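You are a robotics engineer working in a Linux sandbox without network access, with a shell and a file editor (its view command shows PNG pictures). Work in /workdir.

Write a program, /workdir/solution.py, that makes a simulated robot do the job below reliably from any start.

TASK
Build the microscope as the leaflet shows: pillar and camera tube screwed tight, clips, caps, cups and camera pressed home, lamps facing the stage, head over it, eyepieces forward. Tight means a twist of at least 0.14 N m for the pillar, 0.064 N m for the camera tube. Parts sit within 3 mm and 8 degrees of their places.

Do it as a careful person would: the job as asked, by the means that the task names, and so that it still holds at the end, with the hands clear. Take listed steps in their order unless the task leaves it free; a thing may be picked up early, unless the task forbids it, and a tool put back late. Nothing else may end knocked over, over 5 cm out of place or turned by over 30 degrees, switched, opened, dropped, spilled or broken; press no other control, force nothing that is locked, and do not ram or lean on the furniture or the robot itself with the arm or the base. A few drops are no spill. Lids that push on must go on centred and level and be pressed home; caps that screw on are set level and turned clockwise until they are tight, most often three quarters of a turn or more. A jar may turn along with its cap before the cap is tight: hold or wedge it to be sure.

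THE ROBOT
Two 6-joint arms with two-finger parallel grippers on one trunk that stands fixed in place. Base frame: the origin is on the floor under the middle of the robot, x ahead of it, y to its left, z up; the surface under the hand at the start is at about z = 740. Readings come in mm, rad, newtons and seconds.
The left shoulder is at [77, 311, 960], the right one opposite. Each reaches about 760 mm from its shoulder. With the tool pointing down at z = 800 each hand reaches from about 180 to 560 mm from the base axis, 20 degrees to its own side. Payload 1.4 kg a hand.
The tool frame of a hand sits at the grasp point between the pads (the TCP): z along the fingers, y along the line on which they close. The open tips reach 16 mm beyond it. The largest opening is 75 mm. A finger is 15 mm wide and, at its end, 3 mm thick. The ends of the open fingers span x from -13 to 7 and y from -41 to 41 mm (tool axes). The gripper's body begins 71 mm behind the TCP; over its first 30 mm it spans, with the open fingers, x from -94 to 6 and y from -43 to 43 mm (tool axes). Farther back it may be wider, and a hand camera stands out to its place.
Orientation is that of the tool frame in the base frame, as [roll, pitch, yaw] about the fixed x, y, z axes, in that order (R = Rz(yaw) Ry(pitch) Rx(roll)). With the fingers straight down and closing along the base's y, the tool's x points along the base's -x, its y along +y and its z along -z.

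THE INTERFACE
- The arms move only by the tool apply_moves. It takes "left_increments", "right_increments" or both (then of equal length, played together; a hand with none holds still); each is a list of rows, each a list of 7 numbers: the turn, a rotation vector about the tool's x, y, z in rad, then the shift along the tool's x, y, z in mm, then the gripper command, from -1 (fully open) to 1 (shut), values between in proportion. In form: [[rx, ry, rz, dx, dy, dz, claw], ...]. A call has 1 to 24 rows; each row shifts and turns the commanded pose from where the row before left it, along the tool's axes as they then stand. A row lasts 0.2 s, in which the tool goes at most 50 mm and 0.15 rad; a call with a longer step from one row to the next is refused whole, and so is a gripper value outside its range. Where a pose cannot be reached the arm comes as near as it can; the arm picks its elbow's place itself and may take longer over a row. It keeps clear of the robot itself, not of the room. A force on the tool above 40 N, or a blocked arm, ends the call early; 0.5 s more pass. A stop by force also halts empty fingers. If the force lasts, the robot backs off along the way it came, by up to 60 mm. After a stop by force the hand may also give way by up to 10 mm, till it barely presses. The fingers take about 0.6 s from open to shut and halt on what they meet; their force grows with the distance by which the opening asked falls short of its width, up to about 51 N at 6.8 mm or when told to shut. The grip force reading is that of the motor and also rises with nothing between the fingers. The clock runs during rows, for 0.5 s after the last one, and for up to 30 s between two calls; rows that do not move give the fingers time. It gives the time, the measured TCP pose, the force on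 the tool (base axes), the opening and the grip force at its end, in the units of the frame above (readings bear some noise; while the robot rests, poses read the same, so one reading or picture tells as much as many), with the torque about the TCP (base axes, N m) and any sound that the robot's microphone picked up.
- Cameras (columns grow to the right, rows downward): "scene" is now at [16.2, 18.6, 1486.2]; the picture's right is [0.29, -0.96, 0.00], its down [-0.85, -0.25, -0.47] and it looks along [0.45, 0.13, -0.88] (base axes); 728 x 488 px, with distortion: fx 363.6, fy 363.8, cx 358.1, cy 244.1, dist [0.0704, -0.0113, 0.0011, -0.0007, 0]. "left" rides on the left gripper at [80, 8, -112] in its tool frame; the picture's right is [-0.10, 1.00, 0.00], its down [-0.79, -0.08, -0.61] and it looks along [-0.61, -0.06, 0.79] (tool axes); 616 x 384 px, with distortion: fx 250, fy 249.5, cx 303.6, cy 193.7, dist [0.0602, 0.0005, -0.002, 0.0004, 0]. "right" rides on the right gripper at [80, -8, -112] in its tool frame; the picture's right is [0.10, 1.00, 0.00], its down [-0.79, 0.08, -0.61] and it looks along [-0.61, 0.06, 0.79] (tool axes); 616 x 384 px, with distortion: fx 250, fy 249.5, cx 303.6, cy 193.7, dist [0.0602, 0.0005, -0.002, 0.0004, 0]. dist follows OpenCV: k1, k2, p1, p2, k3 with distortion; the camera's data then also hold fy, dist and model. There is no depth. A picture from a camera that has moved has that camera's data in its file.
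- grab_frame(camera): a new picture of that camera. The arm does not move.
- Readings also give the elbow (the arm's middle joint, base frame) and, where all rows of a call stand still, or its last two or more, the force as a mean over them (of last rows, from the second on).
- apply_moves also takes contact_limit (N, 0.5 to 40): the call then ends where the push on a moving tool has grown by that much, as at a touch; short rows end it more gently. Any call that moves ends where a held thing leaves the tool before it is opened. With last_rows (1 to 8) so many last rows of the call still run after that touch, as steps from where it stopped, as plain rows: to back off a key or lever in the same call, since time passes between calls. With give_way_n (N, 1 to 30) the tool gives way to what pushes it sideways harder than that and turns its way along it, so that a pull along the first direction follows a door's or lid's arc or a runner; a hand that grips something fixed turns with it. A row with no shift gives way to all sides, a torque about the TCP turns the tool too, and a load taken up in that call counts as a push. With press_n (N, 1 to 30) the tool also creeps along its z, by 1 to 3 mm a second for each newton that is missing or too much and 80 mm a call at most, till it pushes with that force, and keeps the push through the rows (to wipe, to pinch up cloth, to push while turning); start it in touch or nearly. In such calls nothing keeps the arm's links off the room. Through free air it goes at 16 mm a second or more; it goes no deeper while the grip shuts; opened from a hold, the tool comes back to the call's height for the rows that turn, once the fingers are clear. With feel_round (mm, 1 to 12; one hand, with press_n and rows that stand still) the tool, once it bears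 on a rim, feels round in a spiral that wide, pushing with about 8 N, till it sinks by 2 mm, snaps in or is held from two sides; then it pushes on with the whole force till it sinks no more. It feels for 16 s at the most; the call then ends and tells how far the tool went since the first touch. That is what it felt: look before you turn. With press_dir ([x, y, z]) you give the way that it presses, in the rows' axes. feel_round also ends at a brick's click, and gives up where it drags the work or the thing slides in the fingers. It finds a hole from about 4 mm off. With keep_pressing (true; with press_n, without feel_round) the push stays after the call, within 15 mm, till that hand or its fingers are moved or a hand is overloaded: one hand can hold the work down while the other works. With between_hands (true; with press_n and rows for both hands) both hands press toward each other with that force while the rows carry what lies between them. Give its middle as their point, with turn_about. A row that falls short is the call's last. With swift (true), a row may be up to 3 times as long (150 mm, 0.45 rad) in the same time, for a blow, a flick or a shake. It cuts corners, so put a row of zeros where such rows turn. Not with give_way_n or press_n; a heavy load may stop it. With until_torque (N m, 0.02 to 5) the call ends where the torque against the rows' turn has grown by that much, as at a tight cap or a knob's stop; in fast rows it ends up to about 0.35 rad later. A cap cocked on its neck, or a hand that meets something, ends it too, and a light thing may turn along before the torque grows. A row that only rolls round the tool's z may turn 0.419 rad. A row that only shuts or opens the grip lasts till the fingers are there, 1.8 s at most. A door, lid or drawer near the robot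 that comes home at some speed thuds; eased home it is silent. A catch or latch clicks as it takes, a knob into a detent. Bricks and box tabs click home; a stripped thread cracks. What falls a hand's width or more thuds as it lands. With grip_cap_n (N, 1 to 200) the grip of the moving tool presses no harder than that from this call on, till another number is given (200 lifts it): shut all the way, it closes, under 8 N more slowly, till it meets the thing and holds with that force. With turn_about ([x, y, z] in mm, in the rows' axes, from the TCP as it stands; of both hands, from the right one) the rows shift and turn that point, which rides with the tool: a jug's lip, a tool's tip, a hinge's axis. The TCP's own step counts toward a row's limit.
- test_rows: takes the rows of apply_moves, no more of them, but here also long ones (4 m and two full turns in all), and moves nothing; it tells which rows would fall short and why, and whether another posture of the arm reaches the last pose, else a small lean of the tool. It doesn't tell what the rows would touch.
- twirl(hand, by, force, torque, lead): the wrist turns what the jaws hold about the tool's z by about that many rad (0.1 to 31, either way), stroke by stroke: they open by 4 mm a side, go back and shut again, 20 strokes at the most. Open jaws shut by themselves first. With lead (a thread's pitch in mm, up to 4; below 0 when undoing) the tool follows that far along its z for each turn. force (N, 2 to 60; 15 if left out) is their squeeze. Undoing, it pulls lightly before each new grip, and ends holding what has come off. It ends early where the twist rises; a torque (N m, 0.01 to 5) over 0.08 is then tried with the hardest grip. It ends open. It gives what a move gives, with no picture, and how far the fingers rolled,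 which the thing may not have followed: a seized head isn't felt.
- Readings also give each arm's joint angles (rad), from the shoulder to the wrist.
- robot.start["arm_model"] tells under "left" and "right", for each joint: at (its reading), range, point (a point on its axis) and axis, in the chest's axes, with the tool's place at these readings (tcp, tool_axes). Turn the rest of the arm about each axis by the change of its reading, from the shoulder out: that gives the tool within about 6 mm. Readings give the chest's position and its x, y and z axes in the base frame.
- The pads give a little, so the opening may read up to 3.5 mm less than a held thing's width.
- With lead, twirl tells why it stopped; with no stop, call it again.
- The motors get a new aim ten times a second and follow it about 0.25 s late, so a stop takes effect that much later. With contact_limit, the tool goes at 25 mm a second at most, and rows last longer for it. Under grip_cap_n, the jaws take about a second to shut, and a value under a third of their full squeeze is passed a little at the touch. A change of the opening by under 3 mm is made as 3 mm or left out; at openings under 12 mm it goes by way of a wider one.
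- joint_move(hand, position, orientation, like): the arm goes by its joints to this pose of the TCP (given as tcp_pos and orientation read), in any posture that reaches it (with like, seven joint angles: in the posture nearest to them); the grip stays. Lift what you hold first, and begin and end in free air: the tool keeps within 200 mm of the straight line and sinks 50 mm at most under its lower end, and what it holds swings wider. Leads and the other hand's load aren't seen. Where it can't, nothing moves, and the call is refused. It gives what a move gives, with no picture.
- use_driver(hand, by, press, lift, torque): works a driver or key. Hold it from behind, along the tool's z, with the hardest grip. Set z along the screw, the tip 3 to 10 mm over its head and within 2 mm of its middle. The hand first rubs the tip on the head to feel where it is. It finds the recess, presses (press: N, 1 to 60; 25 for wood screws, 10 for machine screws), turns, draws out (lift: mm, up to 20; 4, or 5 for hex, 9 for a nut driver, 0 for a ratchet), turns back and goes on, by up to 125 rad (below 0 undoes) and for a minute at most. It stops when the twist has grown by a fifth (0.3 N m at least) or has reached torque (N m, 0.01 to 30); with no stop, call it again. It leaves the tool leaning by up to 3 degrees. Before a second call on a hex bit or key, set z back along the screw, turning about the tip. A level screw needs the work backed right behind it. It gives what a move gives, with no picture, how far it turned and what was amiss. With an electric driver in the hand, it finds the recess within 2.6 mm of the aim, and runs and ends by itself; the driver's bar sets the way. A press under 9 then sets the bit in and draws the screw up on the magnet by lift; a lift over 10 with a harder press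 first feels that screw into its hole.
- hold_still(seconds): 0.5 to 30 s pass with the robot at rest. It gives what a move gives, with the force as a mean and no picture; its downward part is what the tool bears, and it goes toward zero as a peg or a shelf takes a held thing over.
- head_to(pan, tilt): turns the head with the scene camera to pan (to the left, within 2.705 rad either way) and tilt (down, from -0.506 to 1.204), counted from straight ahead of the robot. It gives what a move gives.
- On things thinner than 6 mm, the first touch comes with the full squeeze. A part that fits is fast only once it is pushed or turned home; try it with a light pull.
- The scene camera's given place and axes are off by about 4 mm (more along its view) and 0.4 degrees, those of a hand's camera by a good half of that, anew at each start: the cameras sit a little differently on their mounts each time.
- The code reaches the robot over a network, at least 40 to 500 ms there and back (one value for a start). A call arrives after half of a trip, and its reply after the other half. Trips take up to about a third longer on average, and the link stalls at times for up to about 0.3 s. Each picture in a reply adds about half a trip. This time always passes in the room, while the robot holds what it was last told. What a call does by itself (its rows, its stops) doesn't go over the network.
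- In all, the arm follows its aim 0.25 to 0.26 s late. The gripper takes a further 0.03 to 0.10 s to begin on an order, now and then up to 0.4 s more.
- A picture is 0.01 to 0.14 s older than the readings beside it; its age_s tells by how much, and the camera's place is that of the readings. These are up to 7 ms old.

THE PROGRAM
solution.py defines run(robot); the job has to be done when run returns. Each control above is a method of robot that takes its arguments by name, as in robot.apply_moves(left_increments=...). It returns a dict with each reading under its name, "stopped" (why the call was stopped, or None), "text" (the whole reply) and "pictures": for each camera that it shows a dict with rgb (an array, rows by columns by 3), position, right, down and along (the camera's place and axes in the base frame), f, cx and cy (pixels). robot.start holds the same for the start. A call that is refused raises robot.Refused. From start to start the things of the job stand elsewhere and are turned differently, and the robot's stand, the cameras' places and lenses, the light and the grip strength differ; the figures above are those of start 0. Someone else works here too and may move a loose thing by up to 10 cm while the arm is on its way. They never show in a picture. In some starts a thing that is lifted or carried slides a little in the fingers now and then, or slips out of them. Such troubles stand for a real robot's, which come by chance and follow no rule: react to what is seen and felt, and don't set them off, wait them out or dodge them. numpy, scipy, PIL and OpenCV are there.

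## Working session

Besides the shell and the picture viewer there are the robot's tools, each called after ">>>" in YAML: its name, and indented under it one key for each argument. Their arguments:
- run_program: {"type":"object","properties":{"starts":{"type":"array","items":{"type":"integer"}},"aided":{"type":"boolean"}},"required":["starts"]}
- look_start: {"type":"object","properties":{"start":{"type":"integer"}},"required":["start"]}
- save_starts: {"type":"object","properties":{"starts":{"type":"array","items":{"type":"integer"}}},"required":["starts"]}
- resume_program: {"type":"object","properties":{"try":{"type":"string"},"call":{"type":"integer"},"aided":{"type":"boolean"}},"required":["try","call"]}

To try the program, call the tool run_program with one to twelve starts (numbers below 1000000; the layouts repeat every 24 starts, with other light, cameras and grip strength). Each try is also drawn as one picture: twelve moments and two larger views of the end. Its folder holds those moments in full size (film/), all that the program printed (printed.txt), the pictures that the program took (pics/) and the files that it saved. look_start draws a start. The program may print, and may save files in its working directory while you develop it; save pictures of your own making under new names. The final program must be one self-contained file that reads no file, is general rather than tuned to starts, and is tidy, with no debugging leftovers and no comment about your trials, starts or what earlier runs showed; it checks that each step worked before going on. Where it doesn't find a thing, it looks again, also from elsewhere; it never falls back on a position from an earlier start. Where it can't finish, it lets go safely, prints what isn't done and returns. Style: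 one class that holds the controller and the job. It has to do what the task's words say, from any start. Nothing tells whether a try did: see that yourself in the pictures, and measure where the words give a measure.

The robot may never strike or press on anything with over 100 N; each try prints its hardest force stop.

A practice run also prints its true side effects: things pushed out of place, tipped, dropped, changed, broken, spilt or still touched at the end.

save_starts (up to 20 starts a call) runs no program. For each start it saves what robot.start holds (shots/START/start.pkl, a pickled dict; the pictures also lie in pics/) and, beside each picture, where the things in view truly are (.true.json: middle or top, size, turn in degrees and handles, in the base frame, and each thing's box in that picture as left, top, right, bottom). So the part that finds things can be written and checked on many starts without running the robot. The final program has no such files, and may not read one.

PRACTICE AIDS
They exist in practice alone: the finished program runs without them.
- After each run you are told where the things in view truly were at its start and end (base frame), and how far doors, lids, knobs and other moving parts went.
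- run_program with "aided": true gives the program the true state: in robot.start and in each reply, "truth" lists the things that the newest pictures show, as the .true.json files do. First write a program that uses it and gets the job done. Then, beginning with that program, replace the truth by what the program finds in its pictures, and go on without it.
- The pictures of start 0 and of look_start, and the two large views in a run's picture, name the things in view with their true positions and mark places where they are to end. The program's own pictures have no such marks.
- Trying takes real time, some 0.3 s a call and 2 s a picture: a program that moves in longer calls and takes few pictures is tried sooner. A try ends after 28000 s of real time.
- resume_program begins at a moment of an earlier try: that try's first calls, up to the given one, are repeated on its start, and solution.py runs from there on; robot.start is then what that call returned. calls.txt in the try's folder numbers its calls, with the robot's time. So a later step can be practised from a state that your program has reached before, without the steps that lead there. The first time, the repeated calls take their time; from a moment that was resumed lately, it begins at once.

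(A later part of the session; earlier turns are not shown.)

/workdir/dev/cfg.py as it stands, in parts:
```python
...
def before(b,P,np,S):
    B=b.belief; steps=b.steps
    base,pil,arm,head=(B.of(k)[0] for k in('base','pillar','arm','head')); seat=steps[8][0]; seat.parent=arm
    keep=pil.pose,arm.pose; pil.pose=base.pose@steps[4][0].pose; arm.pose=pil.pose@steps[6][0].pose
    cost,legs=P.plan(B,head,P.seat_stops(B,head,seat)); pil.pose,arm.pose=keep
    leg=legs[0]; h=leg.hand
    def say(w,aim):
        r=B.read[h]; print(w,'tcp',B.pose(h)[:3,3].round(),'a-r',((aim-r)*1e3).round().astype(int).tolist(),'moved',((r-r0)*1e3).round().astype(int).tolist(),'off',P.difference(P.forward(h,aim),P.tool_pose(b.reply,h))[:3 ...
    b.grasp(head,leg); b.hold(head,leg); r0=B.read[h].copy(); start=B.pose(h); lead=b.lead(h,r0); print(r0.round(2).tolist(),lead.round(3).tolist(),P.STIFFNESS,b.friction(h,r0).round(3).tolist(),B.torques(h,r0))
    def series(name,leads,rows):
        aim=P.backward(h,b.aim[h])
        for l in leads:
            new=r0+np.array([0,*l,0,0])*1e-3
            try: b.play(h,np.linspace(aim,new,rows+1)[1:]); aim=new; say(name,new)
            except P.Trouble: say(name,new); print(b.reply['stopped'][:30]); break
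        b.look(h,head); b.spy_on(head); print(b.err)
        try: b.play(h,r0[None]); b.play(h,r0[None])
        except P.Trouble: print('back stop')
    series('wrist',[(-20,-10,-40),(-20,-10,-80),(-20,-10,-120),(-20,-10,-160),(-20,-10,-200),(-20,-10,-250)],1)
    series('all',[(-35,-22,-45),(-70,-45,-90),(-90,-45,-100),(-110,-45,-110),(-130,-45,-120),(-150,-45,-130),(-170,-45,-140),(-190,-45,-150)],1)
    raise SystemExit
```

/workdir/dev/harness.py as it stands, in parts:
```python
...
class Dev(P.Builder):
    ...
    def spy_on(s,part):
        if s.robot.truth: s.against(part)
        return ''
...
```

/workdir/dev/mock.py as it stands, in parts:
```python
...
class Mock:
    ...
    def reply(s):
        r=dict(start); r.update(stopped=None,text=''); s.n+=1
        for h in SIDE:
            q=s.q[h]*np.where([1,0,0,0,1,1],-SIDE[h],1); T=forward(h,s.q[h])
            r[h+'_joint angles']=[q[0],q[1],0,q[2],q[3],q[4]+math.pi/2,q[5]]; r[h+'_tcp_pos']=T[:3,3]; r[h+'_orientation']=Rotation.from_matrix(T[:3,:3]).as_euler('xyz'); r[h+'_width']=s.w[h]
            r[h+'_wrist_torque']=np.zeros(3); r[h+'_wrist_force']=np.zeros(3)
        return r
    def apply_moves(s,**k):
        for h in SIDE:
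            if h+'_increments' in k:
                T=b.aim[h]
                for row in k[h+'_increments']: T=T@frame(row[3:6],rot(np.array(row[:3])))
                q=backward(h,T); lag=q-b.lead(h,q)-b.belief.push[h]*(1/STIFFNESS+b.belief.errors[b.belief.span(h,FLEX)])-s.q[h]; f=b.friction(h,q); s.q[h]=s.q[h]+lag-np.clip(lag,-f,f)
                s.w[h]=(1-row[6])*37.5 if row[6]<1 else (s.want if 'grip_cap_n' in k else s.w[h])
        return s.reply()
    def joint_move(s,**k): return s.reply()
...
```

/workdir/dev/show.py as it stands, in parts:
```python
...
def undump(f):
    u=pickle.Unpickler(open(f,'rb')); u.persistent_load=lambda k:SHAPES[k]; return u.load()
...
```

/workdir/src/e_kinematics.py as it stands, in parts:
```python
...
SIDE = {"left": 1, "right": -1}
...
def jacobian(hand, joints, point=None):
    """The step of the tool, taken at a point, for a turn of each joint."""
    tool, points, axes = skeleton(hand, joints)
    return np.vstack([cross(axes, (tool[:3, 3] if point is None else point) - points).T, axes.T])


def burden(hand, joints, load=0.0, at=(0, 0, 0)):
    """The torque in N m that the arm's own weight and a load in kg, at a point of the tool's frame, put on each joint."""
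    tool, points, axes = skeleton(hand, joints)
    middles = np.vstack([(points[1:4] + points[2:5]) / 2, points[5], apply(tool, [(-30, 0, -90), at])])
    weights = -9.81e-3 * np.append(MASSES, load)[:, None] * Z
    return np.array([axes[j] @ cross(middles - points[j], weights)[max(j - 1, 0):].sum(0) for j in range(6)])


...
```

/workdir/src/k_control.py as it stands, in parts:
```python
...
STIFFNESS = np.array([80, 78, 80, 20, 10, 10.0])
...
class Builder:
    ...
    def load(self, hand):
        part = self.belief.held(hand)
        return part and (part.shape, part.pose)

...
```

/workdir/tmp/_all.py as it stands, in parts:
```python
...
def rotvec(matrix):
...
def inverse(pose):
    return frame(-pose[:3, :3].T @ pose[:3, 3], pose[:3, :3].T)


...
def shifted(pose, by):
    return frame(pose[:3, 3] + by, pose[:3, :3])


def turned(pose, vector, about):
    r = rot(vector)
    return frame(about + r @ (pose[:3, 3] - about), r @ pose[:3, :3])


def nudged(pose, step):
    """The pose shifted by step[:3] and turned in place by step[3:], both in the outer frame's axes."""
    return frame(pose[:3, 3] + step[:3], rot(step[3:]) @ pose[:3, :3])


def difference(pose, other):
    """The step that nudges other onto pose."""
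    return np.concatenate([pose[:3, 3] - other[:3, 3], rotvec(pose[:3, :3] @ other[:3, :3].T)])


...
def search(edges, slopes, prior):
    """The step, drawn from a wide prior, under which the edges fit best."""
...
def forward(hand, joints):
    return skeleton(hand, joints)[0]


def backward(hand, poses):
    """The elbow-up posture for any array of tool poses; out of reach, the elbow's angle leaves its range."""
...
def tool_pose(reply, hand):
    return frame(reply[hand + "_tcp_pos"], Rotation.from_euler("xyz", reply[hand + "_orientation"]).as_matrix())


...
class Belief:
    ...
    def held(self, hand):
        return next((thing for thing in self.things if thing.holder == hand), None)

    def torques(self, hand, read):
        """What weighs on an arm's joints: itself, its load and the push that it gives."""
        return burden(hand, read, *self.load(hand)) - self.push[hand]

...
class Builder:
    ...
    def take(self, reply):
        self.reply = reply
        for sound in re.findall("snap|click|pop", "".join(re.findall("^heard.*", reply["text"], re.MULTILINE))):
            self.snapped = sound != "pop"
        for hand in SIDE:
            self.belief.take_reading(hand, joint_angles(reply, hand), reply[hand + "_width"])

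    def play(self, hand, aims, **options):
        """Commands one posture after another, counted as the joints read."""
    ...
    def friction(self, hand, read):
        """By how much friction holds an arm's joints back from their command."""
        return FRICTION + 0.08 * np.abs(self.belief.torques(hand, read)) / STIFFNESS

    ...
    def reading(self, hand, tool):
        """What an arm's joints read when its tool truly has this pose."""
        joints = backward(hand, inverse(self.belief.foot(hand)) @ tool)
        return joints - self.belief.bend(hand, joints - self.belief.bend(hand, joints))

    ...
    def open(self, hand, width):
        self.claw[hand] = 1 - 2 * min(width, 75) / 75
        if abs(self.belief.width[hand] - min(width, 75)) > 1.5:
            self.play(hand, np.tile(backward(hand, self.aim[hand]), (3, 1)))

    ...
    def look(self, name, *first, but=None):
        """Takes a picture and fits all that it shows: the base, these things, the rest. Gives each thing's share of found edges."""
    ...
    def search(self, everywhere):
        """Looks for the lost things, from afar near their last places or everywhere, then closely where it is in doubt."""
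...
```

>>> resume_program:
  try: "038_start128"
  call: 103
  aided: true

```text
start 128: the program ran to its end; ended at 281 s after 26 calls; force stops 0; side effects: ms head is still touched; picture: runs/040_start128/film.png
truly, at the start (base frame, mm): microscope base middle [531.0, 135.0, 760.0], turned -88.0 degrees; blue filter middle [397.0, 552.0, 755.0], turned -89.0 degrees; stage plate middle [399.0, 472.0, 756.0], turned -89.0 degrees; spot lamp middle [321.0, 405.0, 751.0], turned 40.0 degrees; spot lamp middle [571.0, 284.0, 748.0], turned -81.0 degrees; spacer sleeve middle [521.0, 570.0, 775.0], turned 151.0 degrees; focus arm middle [711.0, 498.0, 763.0], turned 107.0 degrees; microscope head middle [812.0, -232.0, 802.0], turned 95.0 degrees; eyepiece middle [367.0, -182.0, 763.0], turned 166.0 degrees; eyepiece middle [455.0, -252.0, 763.0], turned -47.0 degrees; stage clip middle [488.0, 498.0, 745.0], turned 38.0 degrees; stage clip middle [322.0, 518.0, 748.0], turned -165.0 degrees; pillar cap middle [718.0, -132.0, 748.0], turned 89.0 degrees; camera tube middle [352.0, 103.0, 755.0], turned 127.0 degrees; microscope camera middle [435.0, -61.0, 758.0], turned -89.0 degrees; eye cup middle [361.0, 204.0, 747.0], turned 158.0 degrees
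truly, at the end (base frame, mm): microscope base middle [531.0, 135.0, 760.0], turned -88.0 degrees; blue filter middle [397.0, 552.0, 755.0], turned -89.0 degrees; stage plate middle [399.0, 472.0, 756.0], turned -89.0 degrees; spot lamp middle [321.0, 405.0, 751.0], turned 40.0 degrees; spot lamp middle [571.0, 284.0, 748.0], turned -81.0 degrees; spacer sleeve middle [521.0, 570.0, 775.0], turned 151.0 degrees; focus arm middle [711.0, 498.0, 763.0], turned 107.0 degrees; microscope head middle [813.0, -232.0, 802.0], turned 95.0 degrees; eyepiece middle [367.0, -182.0, 763.0], turned 166.0 degrees; eyepiece middle [455.0, -252.0, 763.0], turned -47.0 degrees; stage clip middle [488.0, 498.0, 745.0], turned 38.0 degrees; stage clip middle [322.0, 518.0, 748.0], turned -165.0 degrees; pillar middle [572.0, -189.0, 824.0], turned -95.0 degrees; pillar cap middle [718.0, -132.0, 748.0], turned 89.0 degrees; camera tube middle [352.0, 103.0, 755.0], turned 127.0 degrees; microscope camera middle [435.0, -61.0, 758.0], turned -89.0 degrees
[0.1, 1.35, 0.84, -0.36, 0.02, 0.03] [0.0, -0.071, -0.045, -0.09, 0.0, 0.001] [80. 78. 80. 20. 10. 10.] [0.004, 0.024, 0.014, 0.019, 0.006, 0.007] [ 0.  19.6  9.8  3.3 -0.  -0. ]
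wrist tcp [ 805. -230.  821.] a-r [0, -16, -12, -37, 0, -1] moved [0, -4, 2, -3, 0, 1] off [ 7.  1. 25.] [ 6. -0. -1.] None
wrist tcp [ 806. -231.  822.] a-r [3, -16, -15, -66, -2, -1] moved [-3, -4, 5, -14, 2, 1] off [10.  3. 34.] [ 9.  1. -2.] None
wrist tcp [ 806. -232.  820.] a-r [0, -18, -17, -103, 0, -1] moved [0, -2, 7, -17, 0, 1] off [13.  2. 44.] [-6. -1. -1.] None
wrist tcp [ 807. -232.  822.] a-r [0, -16, -27, -117, -2, 0] moved [0, -4, 17, -43, 2, 0] off [15.  2. 52.] [ 1.  0. -3.] None
wrist tcp [ 807. -232.  823.] a-r [0, -18, -36, -130, -2, -1] moved [0, -2, 26, -70, 2, 1] off [17.  2. 61.] [ 4.  1. -4.] None
wrist tcp [ 809. -232.  821.] a-r [0, -32, -34, -149, -2, -1] moved [0, 12, 24, -101, 2, 1] off [18.  2. 75.] [0. 0. 2.] STOP
stopped in row 1 (right hand):
 ~[ 1.  -1.7 -1.8] t3/3 y95.0 z804.0
all tcp [ 808. -232.  823.] a-r [0, -40, -22, -9, -2, 0] moved [0, 5, 0, -36, 2, 0] off [ 9.  1. 41.] [-3. -0. -4.] None
all tcp [ 808. -232.  825.] a-r [0, -71, -28, -92, -2, 0] moved [0, 1, -17, 2, 2, 0] off [17.  1. 86.] [ 7.  1. -8.] None
all tcp [ 807. -231.  821.] a-r [2, -93, -26, -119, 0, 0] moved [-2, 3, -19, 19, 0, 0] off [ 20.   3. 108.] [-1.  0.  0.] STOP
stopped in row 1 (right hand):
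 ~[ 0.3 -1.3 -1.4] t1/1 y95.0 z802.0
```

```bash
cd /workdir/dev; python - <<'EOF'
s=open('cfg.py').read()
i=s.index("    series('wrist'")
s=s[:i]+'''    def jump(name,l,n,still):
        new=r0+np.array([0,*l,0,0])*1e-3; last=b.aim[h]; goal=P.forward(h,new); step=P.difference(goal,last)
        poses=[last]+[P.nudged(last,step*(i+1)/n) for i in range(n)]+[goal]*still
        rows=[[*P.rotvec(s).tolist(),*s[:3,3].tolist(),1.0] for s in (P.inverse(a)@c for a,c in zip(poses,poses[1:]))]
        b.take(b.robot.apply_moves(right_increments=rows,swift=True)); b.aim[h]=P.tool_pose(b.reply,h) if b.reply['stopped'] else goal; say(name,new)
        if b.reply['stopped']: print(b.reply['stopped'][:30])
    for l in ((-110,-70,-130),(-140,-80,-150)):
        jump('swift',l,2 if l[0]<-120 else 1,0) if False else jump('swift',l,2,0)
        b.look(h,head); b.spy_on(head); print(b.err)
        if b.reply['stopped']: continue
        for k in range(3): jump('still',l,1,3)
        break
    else: raise SystemExit
    series('more',[(-140,-70,-130),(-170,-70,-130),(-200,-70,-130),(-200,-120,-130),(-200,-170,-100)],2)
    raise SystemExit
'''
open('cfg.py','w').write(s)
EOF
```

```text
(no output)
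```

>>> resume_program:
  try: "038_start128"
  call: 103
  aided: true

```text
start 128: the program ran to its end; ended at 272 s after 15 calls; force stops 0; side effects: ms head is still touched; picture: runs/041_start128/film.png
truly, at the start (base frame, mm): microscope base middle [531.0, 135.0, 760.0], turned -88.0 degrees; blue filter middle [397.0, 552.0, 755.0], turned -89.0 degrees; stage plate middle [399.0, 472.0, 756.0], turned -89.0 degrees; spot lamp middle [321.0, 405.0, 751.0], turned 40.0 degrees; spot lamp middle [571.0, 284.0, 748.0], turned -81.0 degrees; spacer sleeve middle [521.0, 570.0, 775.0], turned 151.0 degrees; focus arm middle [711.0, 498.0, 763.0], turned 107.0 degrees; microscope head middle [812.0, -232.0, 802.0], turned 95.0 degrees; eyepiece middle [367.0, -182.0, 763.0], turned 166.0 degrees; eyepiece middle [455.0, -252.0, 763.0], turned -47.0 degrees; stage clip middle [488.0, 498.0, 745.0], turned 38.0 degrees; stage clip middle [322.0, 518.0, 748.0], turned -165.0 degrees; pillar cap middle [718.0, -132.0, 748.0], turned 89.0 degrees; camera tube middle [352.0, 103.0, 755.0], turned 127.0 degrees; microscope camera middle [435.0, -61.0, 758.0], turned -89.0 degrees; eye cup middle [361.0, 204.0, 747.0], turned 158.0 degrees
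truly, at the end (base frame, mm): microscope base middle [531.0, 135.0, 760.0], turned -88.0 degrees; blue filter middle [397.0, 552.0, 755.0], turned -89.0 degrees; stage plate middle [399.0, 472.0, 756.0], turned -89.0 degrees; spot lamp middle [321.0, 405.0, 751.0], turned 40.0 degrees; spot lamp middle [571.0, 284.0, 748.0], turned -81.0 degrees; spacer sleeve middle [521.0, 570.0, 775.0], turned 151.0 degrees; focus arm middle [711.0, 498.0, 763.0], turned 107.0 degrees; microscope head middle [801.0, -234.0, 802.0], turned 95.0 degrees; eyepiece middle [367.0, -182.0, 763.0], turned 166.0 degrees; eyepiece middle [455.0, -252.0, 763.0], turned -47.0 degrees; stage clip middle [488.0, 498.0, 745.0], turned 38.0 degrees; stage clip middle [322.0, 518.0, 748.0], turned -165.0 degrees; pillar middle [572.0, -189.0, 824.0], turned -95.0 degrees; pillar cap middle [718.0, -132.0, 748.0], turned 89.0 degrees; camera tube middle [352.0, 103.0, 755.0], turned 127.0 degrees; microscope camera middle [435.0, -61.0, 758.0], turned -89.0 degrees
[0.1, 1.34, 0.84, -0.36, 0.03, 0.03] [0.0, -0.071, -0.045, -0.09, 0.0, 0.001] [80. 78. 80. 20. 10. 10.] [0.004, 0.024, 0.014, 0.019, 0.006, 0.007] [ 0.  19.6  9.8  3.3 -0.  -0. ]
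swift tcp [ 799. -231.  821.] a-r [0, -78, -96, -167, 2, -2] moved [0, -32, 26, 37, -2, 2] off [ 29.   3. 141.] [ 2.  1. -2.] STOP
stopped in row 2 (right hand):
 ~[ 0.3  0.4 -1.9] t3/2 y95.0 z802.0
swift tcp [ 795. -232.  823.] a-r [-2, -79, -141, -196, 0, -2] moved [2, -61, 61, 46, 0, 2] off [ 34.   2. 171.] [ 5.  1. -5.] STOP
stopped in row 2 (right hand):
 ~[0.7 0.2 0.6] t4/3 y95.0 z802.0
```

```bash
cd /workdir/dev; python - <<'EOF'
s=open('cfg.py').read()
i=s.index("    for l in ((-110")
s=s[:i]+'''    def jm(name,new):
        goal=P.forward(h,new)
        try: b.take(b.robot.joint_move(hand=h,position=goal[:3,3].tolist(),like=list(b.reply[h+'_joint angles']),orientation=P.Rotation.from_matrix(goal[:3,:3]).as_euler('xyz').tolist()))
        except b.robot.Refused as e: print('refused',str(e)[:200]); return
        b.aim[h]=P.tool_pose(b.reply,h) if b.reply['stopped'] else goal; say(name,new); print(b.reply['stopped'] and b.reply['stopped'][:60])
        b.look(h,head); b.spy_on(head); print(b.err)
    fr=b.friction(h,r0)*[0,1,1,1,0,0]
    jm('jm',b.reading(h,P.shifted(start,20*P.Z))+lead-fr)
    if not b.reply['stopped']:
        jm('jm',b.reading(h,P.shifted(start,60*P.Z))+lead-fr)
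        jm('jm',b.reading(h,P.shifted(start,[-100,0,80]))+lead-fr)
    else:
        new=b.reading(h,P.shifted(start,20*P.Z))+lead-fr
        for opt in (dict(give_way_n=30),dict(contact_limit=40),dict(until_torque=5)):
            try: b.play(h,np.linspace(P.backward(h,b.aim[h]),new,5)[1:],**opt); say(opt,new); b.look(h,head); b.spy_on(head); print(b.err); break
            except P.Trouble: say(opt,new); print(b.reply['stopped'] and b.reply['stopped'][:60],b.reply['text'][-300:] if not b.reply['stopped'] else '')
    raise SystemExit
'''
open('cfg.py','w').write(s)
EOF
```

```text
(no output)
```

>>> resume_program:
  try: "038_start128"
  call: 103
  aided: true

```text
start 128: the program ran to its end; ended at 275 s after 18 calls; force stops 0; side effects: ms head is still touched; picture: runs/042_start128/film.png
truly, at the start (base frame, mm): microscope base middle [531.0, 135.0, 760.0], turned -88.0 degrees; blue filter middle [397.0, 552.0, 755.0], turned -89.0 degrees; stage plate middle [399.0, 472.0, 756.0], turned -89.0 degrees; spot lamp middle [321.0, 405.0, 751.0], turned 40.0 degrees; spot lamp middle [571.0, 284.0, 748.0], turned -81.0 degrees; spacer sleeve middle [521.0, 570.0, 775.0], turned 151.0 degrees; focus arm middle [711.0, 498.0, 763.0], turned 107.0 degrees; microscope head middle [812.0, -232.0, 802.0], turned 95.0 degrees; eyepiece middle [367.0, -182.0, 763.0], turned 166.0 degrees; eyepiece middle [455.0, -252.0, 763.0], turned -47.0 degrees; stage clip middle [488.0, 498.0, 745.0], turned 38.0 degrees; stage clip middle [322.0, 518.0, 748.0], turned -165.0 degrees; pillar cap middle [718.0, -132.0, 748.0], turned 89.0 degrees; camera tube middle [352.0, 103.0, 755.0], turned 127.0 degrees; microscope camera middle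 [435.0, -61.0, 758.0], turned -89.0 degrees; eye cup middle [361.0, 204.0, 747.0], turned 158.0 degrees
truly, at the end (base frame, mm): microscope base middle [531.0, 135.0, 760.0], turned -88.0 degrees; blue filter middle [397.0, 552.0, 755.0], turned -89.0 degrees; stage plate middle [399.0, 472.0, 756.0], turned -89.0 degrees; spot lamp middle [321.0, 405.0, 751.0], turned 40.0 degrees; spot lamp middle [571.0, 284.0, 748.0], turned -81.0 degrees; spacer sleeve middle [521.0, 570.0, 775.0], turned 151.0 degrees; focus arm middle [711.0, 498.0, 763.0], turned 107.0 degrees; microscope head middle [717.0, -232.0, 901.0], turned 95.0 degrees; eyepiece middle [367.0, -182.0, 763.0], turned 166.0 degrees; eyepiece middle [455.0, -252.0, 763.0], turned -47.0 degrees; stage clip middle [488.0, 498.0, 745.0], turned 38.0 degrees; stage clip middle [322.0, 518.0, 748.0], turned -165.0 degrees; pillar middle [572.0, -189.0, 824.0], turned -95.0 degrees; pillar cap middle [718.0, -132.0, 748.0], turned 89.0 degrees; camera tube middle [352.0, 103.0, 755.0], turned 127.0 degrees; microscope camera middle [435.0, -61.0, 758.0], turned -89.0 degrees
[0.1, 1.34, 0.84, -0.36, 0.02, 0.03] [0.0, -0.071, -0.045, -0.09, 0.0, 0.001] [80. 78. 80. 20. 10. 10.] [0.004, 0.024, 0.014, 0.019, 0.006, 0.007] [ 0.  19.6  9.8  3.3 -0.  -0. ]
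jm tcp [ 804. -232.  841.] a-r [-2, -94, -49, -123, 2, 1] moved [2, -48, 2, 49, -2, 0] off [ 21.   1. 120.] [  7.   1. -10.] None
None
 ~[ 0.5 -0.5  0.8] t1/1 y95.0 z820.0
jm tcp [ 806. -231.  894.] a-r [1, -77, -46, -127, -2, 1] moved [2, -143, -9, 138, 0, 0] off [ 15.   3. 107.] [ 6.  0. -6.] None
None
 ~[ 1.1 -0.3  2.5] t0/0 y95.0 z872.0
jm tcp [ 710. -232.  921.] a-r [4, -72, -17, -155, 5, 5] moved [19, -596, 754, -178, 14, 2] off [13.  3. 88.] [ 8.  1. -8.] None
None
 ~[ 1.8 -1.9  0. ] t0/1 y95.0 z901.0
```

```bash
cd /workdir/dev; grep -n 'STIFFNESS =\|FRICTION =' ../src/*.py; grep -n -A14 '^def burden' ../src/e_kinematics.py; sed -n 215,270p ../src/k_control.py; cat > t80.py <<'EOF'
from show import *
import re
rows={}
for run in sorted(glob.glob('/workdir/runs/03[56]_start*')):
    J=[(int(l.split()[0]),l.split()[1],np.array([float(x) for x in re.search(r'lag \[(.*?)\]',l).group(1).split()])) for l in open(run+'/joints.txt')]
    for l in open(run+'/log.txt'):
        if ' held ' not in l: continue
        n=int(l.split()[0])
        try: B=undump(f'{run}/seen/{n}.pkl')[-1]
        except Exception: continue
        for h in SIDE:
            p=B.held(h)
            if p and p.kind in('head','arm','pillar'):
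                lag=[j for j in J if j[0]<=n and j[1]==h[0]][-1][2]; r=B.read[h]
                lead=(burden(h,r)-burden(h,r,*B.load(h)))/STIFFNESS*1e3
                rows.setdefault(p.kind,[]).append((lead,lag+lead,run[-2:]))
for k,v in rows.items():
    L,A=np.array([x[0] for x in v]),np.array([x[1] for x in v]); print(k,len(v))
    for j in range(1,6):
        s=L[:,j]@A[:,j]/(L[:,j]@L[:,j]); print('  j',j,'slope %.2f rms lead %.0f resid %.0f'%(s,np.sqrt(np.mean(L[:,j]**2)),np.std(A[:,j]-s*L[:,j])))
    o=np.argsort(L[:,3]); print([(int(L[i,3]),int(A[i,3])) for i in o[::max(1,len(o)//24)]])
EOF
python t80.py
```

```text
../src/k_control.py:3:STIFFNESS = np.array([80, 78, 80, 20, 10, 10.0])
../src/k_control.py:4:FRICTION = np.array([4.3, 4.3, 4.3, 5.5, 6, 6.5]) * 1e-3
84:def burden(hand, joints, load=0.0, at=(0, 0, 0)):
85-    """The torque in N m that the arm's own weight and a load in kg, at a point of the tool's frame, put on each joint."""
86-    tool, points, axes = skeleton(hand, joints)
87-    middles = np.vstack([(points[1:4] + points[2:5]) / 2, points[5], apply(tool, [(-30, 0, -90), at])])
88-    weights = -9.81e-3 * np.append(MASSES, load)[:, None] * Z
89-    return np.array([axes[j] @ cross(middles - points[j], weights)[max(j - 1, 0):].sum(0) for j in range(6)])
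90-
91-
92-def tool_pose(reply, hand):
93-    return frame(reply[hand + "_tcp_pos"], Rotation.from_euler("xyz", reply[hand + "_orientation"]).as_matrix())
94-
95-
96-def joint_angles(reply, hand):
97-    yaw, lift, _, elbow, pitch, swivel, roll = reply[hand + "_joint angles"]
98-    return np.array([yaw, lift, elbow, pitch, swivel - math.pi / 2, roll]) * np.where([1, 0, 0, 0, 1, 1], -SIDE[hand], 1)

        Friction holds the other joints. If the point meets something, it bears on it with a few newtons."""
        read, aim = self.belief.read[hand], backward(hand, self.aim[hand])
        inside, rest, way = apply(inverse(self.belief.pose(hand)), point), read + self.lead(hand, read), np.sign(depth)
        end = rest[1] + way * self.friction(hand, read)[1] - depth / (self.fall(hand, point) @ axis)
        aims = np.tile((aim + rest) / 2, (4, 1))
        for extra in (0, 0.005, 0.010, 0.016):
            aims[:, 1] = np.linspace(backward(hand, self.aim[hand])[1], end + way * extra, 5)[1:]
            self.play(hand, aims)
            if way * ((point - apply(self.belief.pose(hand), inside)) @ axis - depth) > -0.6:
                break

    def bear(self, hand, path, point, forces, **options):
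        """Runs through tool poses while a point that rides with the tool pushes with these forces, one for each."""
        belief = self.belief
        inside, aims, last, way = apply(inverse(belief.pose(hand)), point), [], belief.read[hand], np.zeros(6)
        belief.push[hand] = np.zeros(6)
        for tool, force in zip(path, np.broadcast_to(forces, (len(path), 3))):
            read = self.reading(hand, tool)
            if slack(read) < -0.12:
                raise Trouble(f"the {hand} arm cannot reach")
            push = jacobian(hand, read, apply(forward(hand, read), inside))[:3].T @ force * 1e-3
            way = np.where(np.abs(read - last) > 0.002, np.sign(read - last), way) * bool(aims)
            way[1] = way[1] or 0.8 * np.clip(push[1] / 0.5, -1, 1)
            give = 1 / STIFFNESS + belief.errors[belief.span(hand, FLEX)]
            aims.append(read + self.lead(hand, read) + push * give + way * self.friction(hand, read))
            last = read
        belief.push[hand] = push
        self.play(hand, np.array(aims), **options)

    def twist(self, hand, pose):
        """The torque in N m that a tool gives about the z axis of a pose."""
        arm = (self.belief.pose(hand)[:3, 3] - pose[:3, 3]) * 1e-3
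        return -(self.reply[hand + "_wrist_torque"] + cross(arm, self.reply[hand + "_wrist_force"])) @ pose[:3, 2]

    def open(self, hand, width):
        self.claw[hand] = 1 - 2 * min(width, 75) / 75
        if abs(self.belief.width[hand] - min(width, 75)) > 1.5:
            self.play(hand, np.tile(backward(hand, self.aim[hand]), (3, 1)))

    def prepare(self, hand, width):
        """Brings empty fingers to this opening, once they have room for that."""
        for _ in range(3 * (abs(width - self.belief.width[hand]) > 3)):
            if min(self.room(hand, opening) for opening in np.linspace(width, self.belief.width[hand], 6)) < 3:
                self.back_off(hand, 35)
        self.open(hand, width)

    def shut(self, hand, force):
        self.claw[hand] = 1.0
        self.play(hand, np.tile(backward(hand, self.aim[hand]), (3, 1)), grip_cap_n=force)
        return self.belief.width[hand]

    def park(self, hand):
        if np.abs(self.belief.read[hand] - PARK).max() > 0.2:
            self.travel(hand, PARK)
Traceback (most recent call last):
  File "/workdir/dev/t80.py", line 8, in <module>
    n=int(l.split()[0])
ValueError: invalid literal for int() with base 10: 'STOP'
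```

```bash
cd /workdir/dev; sed -i "s/if ' held ' not in l: continue/if ' held ' not in l or 'STOP' in l: continue/" t80.py; python t80.py
```

```text
pillar 50
  j 1 slope 0.73 rms lead 19 resid 18
  j 2 slope 1.21 rms lead 13 resid 8
  j 3 slope 1.12 rms lead 25 resid 9
  j 4 slope 0.57 rms lead 10 resid 7
  j 5 slope 1.00 rms lead 1 resid 6
[(-32, -31), (-29, -46), (-29, -21), (-29, -27), (-28, -36), (-28, -31), (-27, -26), (-27, -46), (-27, -30), (-27, -23), (-26, -32), (-26, -51), (-25, -23), (-25, -29), (-25, -18), (-24, -39), (-24, -22), (-24, -41), (-22, -21), (-21, -18), (-20, -23), (-19, -11), (-19, -15), (-17, -11), (-13, -5)]
arm 48
  j 1 slope 1.04 rms lead 26 resid 18
  j 2 slope 1.40 rms lead 17 resid 7
  j 3 slope 1.37 rms lead 24 resid 8
  j 4 slope 0.97 rms lead 27 resid 8
  j 5 slope -0.45 rms lead 3 resid 5
[(-39, -56), (-38, -51), (-36, -56), (-35, -43), (-31, -54), (-30, -55), (-26, -36), (-26, -27), (-26, -27), (-24, -38), (-23, -17), (-23, -36), (-22, -18), (-22, -28), (-20, -46), (-20, -22), (-16, -27), (-15, -15), (-14, -3), (-14, -14), (-12, -4), (-12, -17), (-9, -6), (-1, 5)]
head 63
  j 1 slope 0.85 rms lead 46 resid 20
  j 2 slope 0.89 rms lead 32 resid 13
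  j 3 slope 1.47 rms lead 47 resid 18
  j 4 slope 0.80 rms lead 56 resid 12
  j 5 slope 0.76 rms lead 15 resid 7
[(-108, -177), (-91, -136), (-85, -150), (-70, -112), (-64, -130), (-62, -83), (-60, -94), (-57, 0), (-56, -81), (-54, -73), (-51, -88), (-47, -75), (-44, -70), (-41, -58), (-38, -58), (-36, -47), (-35, -54), (-33, -40), (-31, -71), (-28, -35), (-27, -39), (-26, -29), (-22, -23), (-21, -37), (-14, -34), (-13, -1), (-10, -27), (-7, -18), (-3, -3), (10, 33), (21, 31), (46, 72)]
```

```bash
cd /workdir/dev; python - <<'EOF'
s=open('cfg.py').read()
i=s.index("    fr=b.friction")
s=s[:i].replace("        b.look(h,head); b.spy_on(head); print(b.err)\n","").replace("say(name,new); print(b.reply['stopped'] and b.reply['stopped'][:60])","tell(new)")+'''
    import time
    def tell(new):
        t=b.reply['clock']; b.take(b.robot.hold_still(seconds=0.6)); r=B.read[h]; w=np.r_[np.array(b.reply[h+'_wrist_force'])*1e-3,b.reply[h+'_wrist_torque']]
        tq=P.jacobian(h,r).T@w; print('t %.1f'%t,'tcp',B.pose(h)[:3,3].round(),'lag',((new-r)*1e3).round().astype(int).tolist(),'tq',tq.round(2).tolist(),'model',(b.lead(h,r)*P.STIFFNESS).round(2).tolist(),b.reply['stopped'])
    fr=b.friction(h,r0)*[0,1,1,1,0,0]
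    jm('jm',b.reading(h,P.shifted(start,20*P.Z))+lead-fr)
    for d,pitch,yaw in (([0,0,70],0,0),([-60,0,110],0,0),([-150,0,160],0,0),([-150,0,165],0,0),([-150,0,170],0,0),([-150,0,165],0,0),([-150,0,150],0,0),([-200,0,200],0.4,0),([-230,0,200],0.8,0),([-230,0,200],0.4,0),([-200,0,200],0,0),([-200,0,200],0,-0.6),([-200,0,200],0,-0.3)):
        pose=P.shifted(start,d); q=b.reading(h,P.turned(pose,np.array([0,pitch,yaw]),pose[:3,3])); jm('jm',q+b.lead(h,q))
    raise SystemExit
'''
open('cfg.py','w').write(s)
EOF
grep -n -A6 '^def jacobian' ../src/e_kinematics.py
```

```text
78:def jacobian(hand, joints, point=None):
79-    """The step of the tool, taken at a point, for a turn of each joint."""
80-    tool, points, axes = skeleton(hand, joints)
81-    return np.vstack([cross(axes, (tool[:3, 3] if point is None else point) - points).T, axes.T])
82-
83-
84-def burden(hand, joints, load=0.0, at=(0, 0, 0)):
```

>>> resume_program:
  try: "038_start128"
  call: 103
  aided: true

```text
start 128: the program ran to its end; ended at 300 s after 39 calls; force stops 0; side effects: ms head is still touched; picture: runs/043_start128/film.png
truly, at the start (base frame, mm): microscope base middle [531.0, 135.0, 760.0], turned -88.0 degrees; blue filter middle [397.0, 552.0, 755.0], turned -89.0 degrees; stage plate middle [399.0, 472.0, 756.0], turned -89.0 degrees; spot lamp middle [321.0, 405.0, 751.0], turned 40.0 degrees; spot lamp middle [571.0, 284.0, 748.0], turned -81.0 degrees; spacer sleeve middle [521.0, 570.0, 775.0], turned 151.0 degrees; focus arm middle [711.0, 498.0, 763.0], turned 107.0 degrees; microscope head middle [812.0, -232.0, 802.0], turned 95.0 degrees; eyepiece middle [367.0, -182.0, 763.0], turned 166.0 degrees; eyepiece middle [455.0, -252.0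, 763.0], turned -47.0 degrees; stage clip middle [488.0, 498.0, 745.0], turned 38.0 degrees; stage clip middle [322.0, 518.0, 748.0], turned -165.0 degrees; pillar cap middle [718.0, -132.0, 748.0], turned 89.0 degrees; camera tube middle [352.0, 103.0, 755.0], turned 127.0 degrees; microscope camera middle [435.0, -61.0, 758.0], turned -89.0 degrees; eye cup middle [361.0, 204.0, 747.0], turned 158.0 degrees
truly, at the end (base frame, mm): microscope base middle [531.0, 135.0, 760.0], turned -88.0 degrees; blue filter middle [397.0, 552.0, 755.0], turned -89.0 degrees; stage plate middle [399.0, 472.0, 756.0], turned -89.0 degrees; spot lamp middle [321.0, 405.0, 751.0], turned 40.0 degrees; spot lamp middle [571.0, 284.0, 748.0], turned -81.0 degrees; spacer sleeve middle [521.0, 570.0, 775.0], turned 151.0 degrees; focus arm middle [711.0, 498.0, 763.0], turned 107.0 degrees; microscope head middle [607.0, -232.0, 989.0], turned 78.0 degrees; eyepiece middle [367.0, -182.0, 763.0], turned 166.0 degrees; eyepiece middle [455.0, -252.0, 763.0], turned -47.0 degrees; stage clip middle [488.0, 498.0, 745.0], turned 38.0 degrees; stage clip middle [322.0, 518.0, 748.0], turned -165.0 degrees; pillar middle [572.0, -189.0, 824.0], turned -95.0 degrees; pillar cap middle [718.0, -132.0, 748.0], turned 89.0 degrees; camera tube middle [352.0, 103.0, 755.0], turned 127.0 degrees; microscope camera middle [435.0, -61.0, 758.0], turned -89.0 degrees
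[0.1, 1.35, 0.83, -0.36, 0.02, 0.03] [0.0, -0.071, -0.045, -0.09, 0.0, 0.001] [80. 78. 80. 20. 10. 10.] [0.004, 0.024, 0.014, 0.019, 0.006, 0.007] [ 0.  19.6  9.8  3.3 -0.  -0. ]
t 270.1 tcp [ 807. -230.  845.] lag [0, -93, -45, -119, -2, -1] tq [0.16, 5.98, 3.68, 1.74, -0.03, 0.02] model [0.0, -5.58, -3.64, -1.81, 0.0, 0.02] None
t 272.2 tcp [ 802. -230.  879.] lag [0, -79, -45, -118, -1, 1] tq [0.02, 5.6, 3.49, 1.6, 0.01, 0.01] model [0.0, -5.54, -3.65, -1.77, 0.0, 0.02] None
t 274.5 tcp [ 745. -235.  925.] lag [6, -73, -22, -133, 7, 4] tq [-0.65, 4.59, 2.1, 0.97, 0.11, -0.02] model [0.0, -5.1, -3.57, -1.77, 0.0, 0.01] None
t 276.7 tcp [ 655. -232.  979.] lag [5, -56, -21, -143, 9, 4] tq [-0.05, 2.94, 1.48, 0.77, -0.04, -0.02] model [0.0, -4.42, -3.53, -1.77, 0.01, 0.02] None
t 278.7 tcp [ 655. -230.  980.] lag [3, -64, -29, -127, 9, 4] tq [-0.12, 4.16, 2.46, 1.21, 0.0, -0.03] model [0.0, -4.42, -3.53, -1.77, 0.01, 0.02] None
t 280.7 tcp [ 654. -231.  980.] lag [3, -67, -38, -121, 9, 4] tq [0.22, 4.53, 3.21, 1.57, -0.06, -0.02] model [0.0, -4.4, -3.53, -1.76, 0.01, 0.02] None
t 282.7 tcp [ 653. -231.  979.] lag [3, -59, -30, -138, 9, 4] tq [-0.06, 3.79, 2.24, 1.12, -0.01, 0.01] model [0.0, -4.4, -3.52, -1.76, 0.01, 0.02] None
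t 284.7 tcp [ 653. -231.  978.] lag [3, -35, -25, -145, 9, 4] tq [-0.09, 2.99, 2.06, 1.08, -0.03, -0.06] model [0.0, -4.41, -3.53, -1.78, 0.01, 0.02] None
t 287.0 tcp [ 600. -233. 1014.] lag [1, -51, -44, -92, -5, 7] tq [-0.15, 4.43, 3.63, 1.44, 0.08, -0.0] model [0.0, -3.94, -3.17, -1.24, 0.0, 0.02] None
t 289.4 tcp [ 569. -227. 1029.] lag [-3, -23, -30, -48, -4, 10] tq [0.28, 4.01, 3.65, 2.03, 0.05, -0.09] model [0.0, -3.63, -2.36, -0.57, -0.08, 0.04] None
t 291.9 tcp [ 574. -233. 1021.] lag [4, -54, -15, -101, 7, -4] tq [0.36, 2.5, 1.27, 0.13, -0.13, 0.06] model [0.0, -3.74, -3.19, -1.26, -0.01, 0.03] None
t 294.2 tcp [ 605. -231. 1013.] lag [5, -64, -22, -139, 10, -4] tq [-0.03, 2.85, 1.44, 0.66, -0.03, 0.04] model [0.0, -4.04, -3.57, -1.76, 0.02, 0.02] None
t 296.4 tcp [ 600. -234. 1027.] lag [3, -22, -44, -100, 34, 5] tq [-0.35, 3.07, 3.28, 1.5, -0.01, -0.15] model [0.0, -3.87, -3.21, -1.34, 0.36, 0.02] None
t 298.6 tcp [ 603. -226. 1012.] lag [-4, -63, -24, -134, 13, -6] tq [0.93, 2.85, 1.44, 0.62, -0.57, 0.14] model [0.0, -3.99, -3.44, -1.62, 0.18, 0.02] None
```

```bash
cd /workdir; grep -n 'MASSES\|STIFFNESS\|WEIGHTS\|heavy' src/*.py | cut -c1-170 | grep -v k_control; grep -n -B1 -A12 'def load\|def torques\|def bend' src/f_belief.py | cut -c1-170
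```

```text
src/c_parts.py:78:WEIGHTS = {"head": 0.78, "arm": 0.4, "pillar": 0.27, "sleeve": 0.06, "tube": 0.07, "camera": 0.07, "eyepiece": 0.06, "lamp": 0.03}
src/e_kinematics.py:7:MASSES = np.array([1.2, 0.9, 0.45, 0.4, 0.75])
src/e_kinematics.py:88:    weights = -9.81e-3 * np.append(MASSES, load)[:, None] * Z
src/f_belief.py:97:        return (WEIGHTS.get(part.kind, 0), apply(part.pose, part.shape.centre)) if part else ()
src/m_job.py:72:        self.go(hand, shifted(goal, (22 + 12 * self.heavy(hand)) * Z) @ inverse(part.pose))
src/m_job.py:178:        self.go(hand, self.tool_for(part, seat, (seat.entry + 14 + 14 * self.heavy(hand)) * Z, yaw))
src/m_job.py:181:        if self.heavy(hand):
89-
90:    def torques(self, hand, read):
91-        """What weighs on an arm's joints: itself, its load and the push that it gives."""
92-        return burden(hand, read, *self.load(hand)) - self.push[hand]
93-
94:    def load(self, hand):
95-        """The weight that a hand carries and where it acts, in the tool's frame."""
96-        part = self.held(hand)
97-        return (WEIGHTS.get(part.kind, 0), apply(part.pose, part.shape.centre)) if part else ()
98-
99:    def bend(self, hand, read):
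100-        """What has to be added to an arm's readings to get its true joint angles."""
101-        offset, flex, lash, play = (self.errors[self.span(hand, part)] for part in (OFFSET, FLEX, LASH, PLAY))
102-        return offset + flex * self.torques(hand, read) + lash * self.way[hand] + play
103-
104-    def posture(self, hand):
105-        return self.read[hand] + self.bend(hand, self.read[hand])
106-
107-    def foot(self, hand):
108-        """Takes an arm's nominal frame to the room's."""
109-        return nudged(frame(shoulder(hand)), self.errors[self.span(hand, FOOT)]) @ frame(-shoulder(hand))
110-
111-    def locate(self, owner):
```

```bash
cd /workdir/dev; python - <<'EOF'
s=open('t80.py').read()
s=s.replace("in('head','arm','pillar')","in WEIGHTS").replace("run[-2:]))","B.way[h].copy(),(FRICTION+0.08*np.abs(B.torques(h,r))/STIFFNESS)*1e3))")
s=s[:s.index("for k,v in rows")]+'''for k,v in rows.items():
    L,A,W,F=(np.array([x[i] for x in v]) for i in range(4)); out=[]
    for j in range(1,6):
        X=np.c_[L[:,j],W[:,j]*F[:,j]]; c=np.linalg.lstsq(X,A[:,j],rcond=None)[0]; out.append('j%d %.2f f%.2f (%.0f/%.0f)'%(j,*c,np.sqrt(np.mean(L[:,j]**2)),np.std(A[:,j]-X@c)))
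    print(k,len(v),' | '.join(out))
'''
open('t80.py','w').write(s)
EOF
python t80.py
```

```text
lamp 162 j1 2.52 f1.04 (2/6) | j2 2.15 f0.78 (1/5) | j3 2.50 f0.88 (1/6) | j4 1.18 f0.70 (2/5) | j5 2.14 f0.55 (0/4)
pillar 50 j1 0.68 f0.97 (19/8) | j2 0.70 f0.87 (13/5) | j3 1.34 f0.71 (25/6) | j4 0.62 f0.56 (10/6) | j5 0.71 f0.64 (1/5)
sleeve 53 j1 0.94 f0.91 (4/12) | j2 1.26 f0.87 (3/6) | j3 3.08 f1.22 (5/6) | j4 0.24 f0.57 (3/4) | j5 5.25 f0.61 (0/5)
arm 48 j1 0.90 f0.90 (26/10) | j2 1.07 f0.64 (17/6) | j3 1.57 f0.59 (24/7) | j4 0.88 f0.54 (27/7) | j5 -0.18 f0.41 (3/4)
head 63 j1 0.81 f0.97 (46/10) | j2 0.77 f0.88 (32/9) | j3 1.55 f0.89 (47/15) | j4 0.77 f0.24 (56/12) | j5 0.67 f0.44 (15/6)
tube 58 j1 1.28 f1.11 (4/3) | j2 1.22 f0.68 (2/6) | j3 1.82 f1.05 (3/6) | j4 0.71 f0.49 (5/6) | j5 -9.75 f0.29 (0/6)
camera 47 j1 1.45 f0.83 (4/9) | j2 0.92 f0.60 (3/8) | j3 1.99 f0.55 (4/8) | j4 1.03 f0.43 (3/6) | j5 1.09 f0.32 (0/4)
eyepiece 98 j1 0.14 f0.93 (3/10) | j2 0.40 f0.81 (2/6) | j3 1.83 f0.63 (4/8) | j4 0.44 f0.46 (4/5) | j5 3.32 f0.42 (1/4)
```

```bash
cd /workdir; for s in 1 2; do n=$(grep -m1 'confirm head' runs/036_start$s/log.txt | cut -d' ' -f1); awk -v a=$((n-7)) -v b=$n '$1>=a && $1<=b' runs/036_start$s/joints.txt | sed 's/  */ /g; s/fr \[[^]]*\]//' | cut -c1-130; done; python dev/story.py 036 | cut -c1-900
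```

```text
1061 l lag [ -7. -0. 4. -8. -17. 8.]  tcp [ 303.2 297.7 1408.6] w 32.9 f [0.3 0.9 2.4]
1062 r lag [-1. 28. 22. -8. -4. -5.]  tcp [436. 34.9 907. ] w 55.8 f [ 0.6 1.6 -2. ]
1063 r lag [-2. 36. 10. 7. -6. -3.]  tcp [436.1 34.8 907.1] w 55.8 f [ 0.1 0.4 -1.2]
1064 r lag [-1. 17. 1. -3. 3. -4.]  tcp [436.4 35. 907.4] w 55.8 f [ 0.3 0.2 -6. ]
1065 r lag [ -1. -30. -11. -19. 19. -5.]  tcp [441.2 37.9 914.5] w 63.9 f [ 1. 0.1 -1.1]
1066 r lag [ 6. -14. -15. 8. 11. 5.]  tcp [424. 33.9 942.7] w 63.9 f [0.2 0. 0.1]
1235 l lag [ 14. -4. -11. 12. 5. 5.]  tcp [ 283.8 295.9 1403. ] w 50.0 f [ 0.6 -1.6 -1.7]
1236 r lag [ -2. 23. 27. -4. -9. -12.]  tcp [433.1 -20.1 906.4] w 55.8 f [-0.6 0.1 0.7]
1237 r lag [-1. 28. 17. 12. -9. -4.]  tcp [433. -20.2 906.4] w 55.8 f [-2.2 -1.8 -3.2]
1238 r lag [-1. 11. 9. -3. -1. 1.]  tcp [433.5 -19.8 907.7] w 55.8 f [ 3.1 2.7 -5.3]
1239 r lag [ -3. -19. -13. -12. 12. 0.]  tcp [440.1 -16.4 918.1] w 64.1 f [-0.6 -0.5 -2.3]
1240 r lag [ 6. -21. -6. 8. 3. 10.]  tcp [423.2 -18. 946.2] w 63.7 f [ 0.2 -0.4 -0.5]
036_start0 filt:131 plat:61 clip:135 clip:454 {386 left arm stopped: stopped in row 3 (left hand): held thing left tool; 448 clip is not in grip; 629 something is in way of clip; 646 R: clip could not be laid down flat; 731 left arm stopped: stopped in row 14 (left hand): held thing left tool; 749 POP; 772 POP} lamp:59 lamp:77 pill:136 slee:40 arm:48 cap:215 {1196 cap does not sit in its place} head:83 tube:167 head:24 came:54 eyep:41 eyep:41 cup:46 cup:47 FAILED clip:48 {1896 POP; 1905 no hand can turn clip x8} lamp:20 lamp:28 
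036_start1 filt:148 plat:111 clip:183 {366 POP; 407 POP; 433 POP} clip:133 {549 POP; 570 POP} lamp:68 lamp:49 pill:171 slee:37 arm:40 cap:81 head:46 tube:138 head:23 came:63 eyep:47 eyep:39 cup:46 cup:42 FAILED clip:58 {1509 POP; 1521 no hand can turn clip x8} lamp:16 lamp:20 head:61 FAILED clip:14 {1632 no hand can turn clip x8} 
036_start2 filt:139 plat:110 clip:274 {329 POP; 351 POP; 479 clip does not face right way; 499 POP; 519 POP} clip:180 {630 POP; 660 POP; 698 POP} lamp:73 lamp:111 pill:133 slee:40 arm:78 {1071 left arm stopped: stopped in row 8 (left hand): held thing left tool; 1085 left arm stopped: stopped in row 24 (left hand): force on tool passed } cap:57 head:46 tube:123 head:23 came:46 eyep:46 eyep:51 cup:38 cup:40 lamp:31 head:21 
036_start3 filt:162 plat:105 {167 plate has been moved} clip:75 clip:330 {372 THUD; 372 right arm stopped: stopped in row 24 (right hand): held thing left too; 603 POP; 623 POP; 662 POP} lamp:65 lamp:96 pill:149 slee:36 arm:84 cap:43 head:47 tube:133 head:24 came:113 {1395 something is in way of camera} eyep:42 eyep:205 {1655 eyepiece does not go in} cup:39 cup:42 FAILED clip:16 {1804 no hand can turn clip x8} lamp:16 head:96 {1849 something is in way at head; 1857 left arm cannot reach; 1884 something is in way at head} FAILED clip:16 {1932 no hand can turn clip x8} FAILED clip:0 {1934 no hand can turn clip x8} 
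036_start6 filt:222 {85 (clip LOST)} plat:80 clip:70 clip:175 lamp:77 lamp:98 pill:177 {728 pillar has been moved} slee:39 arm:51 FAILED cap:147 {1095 THUD; 1095 left arm stopped: out of reach; 1114 cap does not sit in its place; 1136 no hand reaches cap and its seat x6} head:179 {1150 head is not in grip; 1180 right arm stopped: stopped in row 12 (right hand): arm was blocked} tube:140 head:64 came:49 eyep:45 eyep:40 cup:41 cup:46 lamp:33 lamp:21 head:142 head:121 {2035 something is in way at head} 
036_start7 filt:193 plat:65 clip:463 {285 left arm cannot reach; 298 R: clip could not be laid down flat; 414 POP; 505 POP; 527 POP; 563 clip has not snapped in x4} clip:101 lamp:67 lamp:83 {948 something is in way at lamp} pill:162 slee:40 arm:113 cap:42 head:102 tube:159 head:21 came:42 eyep:45 eyep:74 cup:41 cup:45 FAILED clip:16 {1872 no hand can turn clip x8} lamp:20 lamp:19 head:22 FAILED clip:14 {1947 no hand can turn clip x8} 
036_start8 filt:228 {108 eyepiece has been moved; 135 left arm stopped: stopped in row 22 (left hand): held thing left tool} plat:74 clip:150 {400 left arm stopped: stopped in row 20 (left hand): held thing left tool} clip:566 {641 clip does not go in; 732 POP; 775 POP; 818 POP; 840 POP; 855 POP; 900 clip does not face right way; 917 POP} lamp:60 lamp:112 pill:181 slee:43 arm:87 cap:81 {1525 cap has been moved} head:234 {1594 right arm stopped: stopped in row 9 (right hand): held thing left tool; 1620 right arm stopped: stopped in row 12 (right hand): arm was blocked; 1621 R: right arm stopped: stopped in row 9 (right hand): arm was blocked x4; 1627 THUD; 1632 something is in way at head; 1668 head is not in grip} tube:138 head:64 came:47 eyep:44 eyep:42 cup:42 cup:63 FAILED clip:15 {2269 no hand can turn clip x8} FAILED clip:0 {2271 no hand can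 turn clip x8} 
036_start12 filt:144 plat:91 clip:256 {301 POP; 324 POP; 436 clip does not face right way; 451 POP} clip:350 {526 right arm stopped: out of reach; 611 something is in way at clip; 616 left arm stopped: out of reach; 621 right arm stopped: out of reach; 799 POP; 837 POP} lamp:82 lamp:122 pill:145 slee:40 arm:66 cap:51 head:46 tube:131 head:19 came:54 eyep:42 eyep:75 {1662 head is not seen where it was} cup:44 cup:56 lamp:36 lamp:19 head:17 
036_start13 filt:187 plat:94 FAILED clip:423 {415 POP; 433 POP; 451 POP; 472 POP; 512 POP; 543 POP; 563 clip has not snapped in x8} clip:158 {833 POP; 852 POP} lamp:234 {1023 lamp does not go in} lamp:71 pill:141 slee:102 {1321 left arm stopped: stopped in row 6 (left hand): held thing left tool} arm:60 cap:46 head:81 tube:181 head:19 came:73 eyep:37 eyep:35 cup:59 cup:45 FAILED clip:16 {2060 no hand can press clip home x8} FAILED lamp:0 {2062 no hand can turn lamp x8} head:31 FAILED clip:15 {2106 no hand can press clip home x8} FAILED clip:0 {2108 no hand can turn clip x8} head:16 
036_start16 filt:165 plat:81 clip:82 {320 POP} FAILED clip:63 {347 something is in way at clip; 371 clip is not in grip; 391 (clip[-79.  21.  -0.]); 391 no hand reaches clip and its seat x6} lamp:87 lamp:147 {575 left arm stopped: out of reach} pill:231 {837 pillar does not get tight} slee:41 arm:59 cap:77 head:226 {1052 right arm stopped: stopped in row 12 (right hand): arm was blocked; 1067 R: head has been moved; 1085 tube has been moved; 1112 something is in way at eyepiece} tube:171 head:51 came:44 eyep:42 eyep:47 cup:43 cup:39 
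036_start17 filt:133 {80 (cup[-45. 283.   0.])} plat:63 clip:151 {232 clip could not be laid down flat} FAILED clip:156 {403 clip is not in grip; 430 clip has been moved; 474 left arm stopped: out of reach; 482 clip has been moved; 503 no hand reaches clip and its seat x4} lamp:66 lamp:102 pill:157 {718 right arm stopped: out of reach} slee:39 arm:70 cap:70 head:64 tube:155 head:38 came:46 eyep:35 eyep:39 cup:44 cup:44 
036_start18 filt:246 {100 (lamp LOST); 165 filter is not in grip} plat:56 clip:95 {387 POP} clip:194 {557 POP; 571 POP; 587 POP} lamp:53 lamp:115 pill:149 slee:38 arm:78 cap:81 head:105 tube:155 head:19 came:54 eyep:42 eyep:39 [['1653', 'cup does not go in', 1], ['1741', 'eyepiece is not seen where it was', 1]]
```

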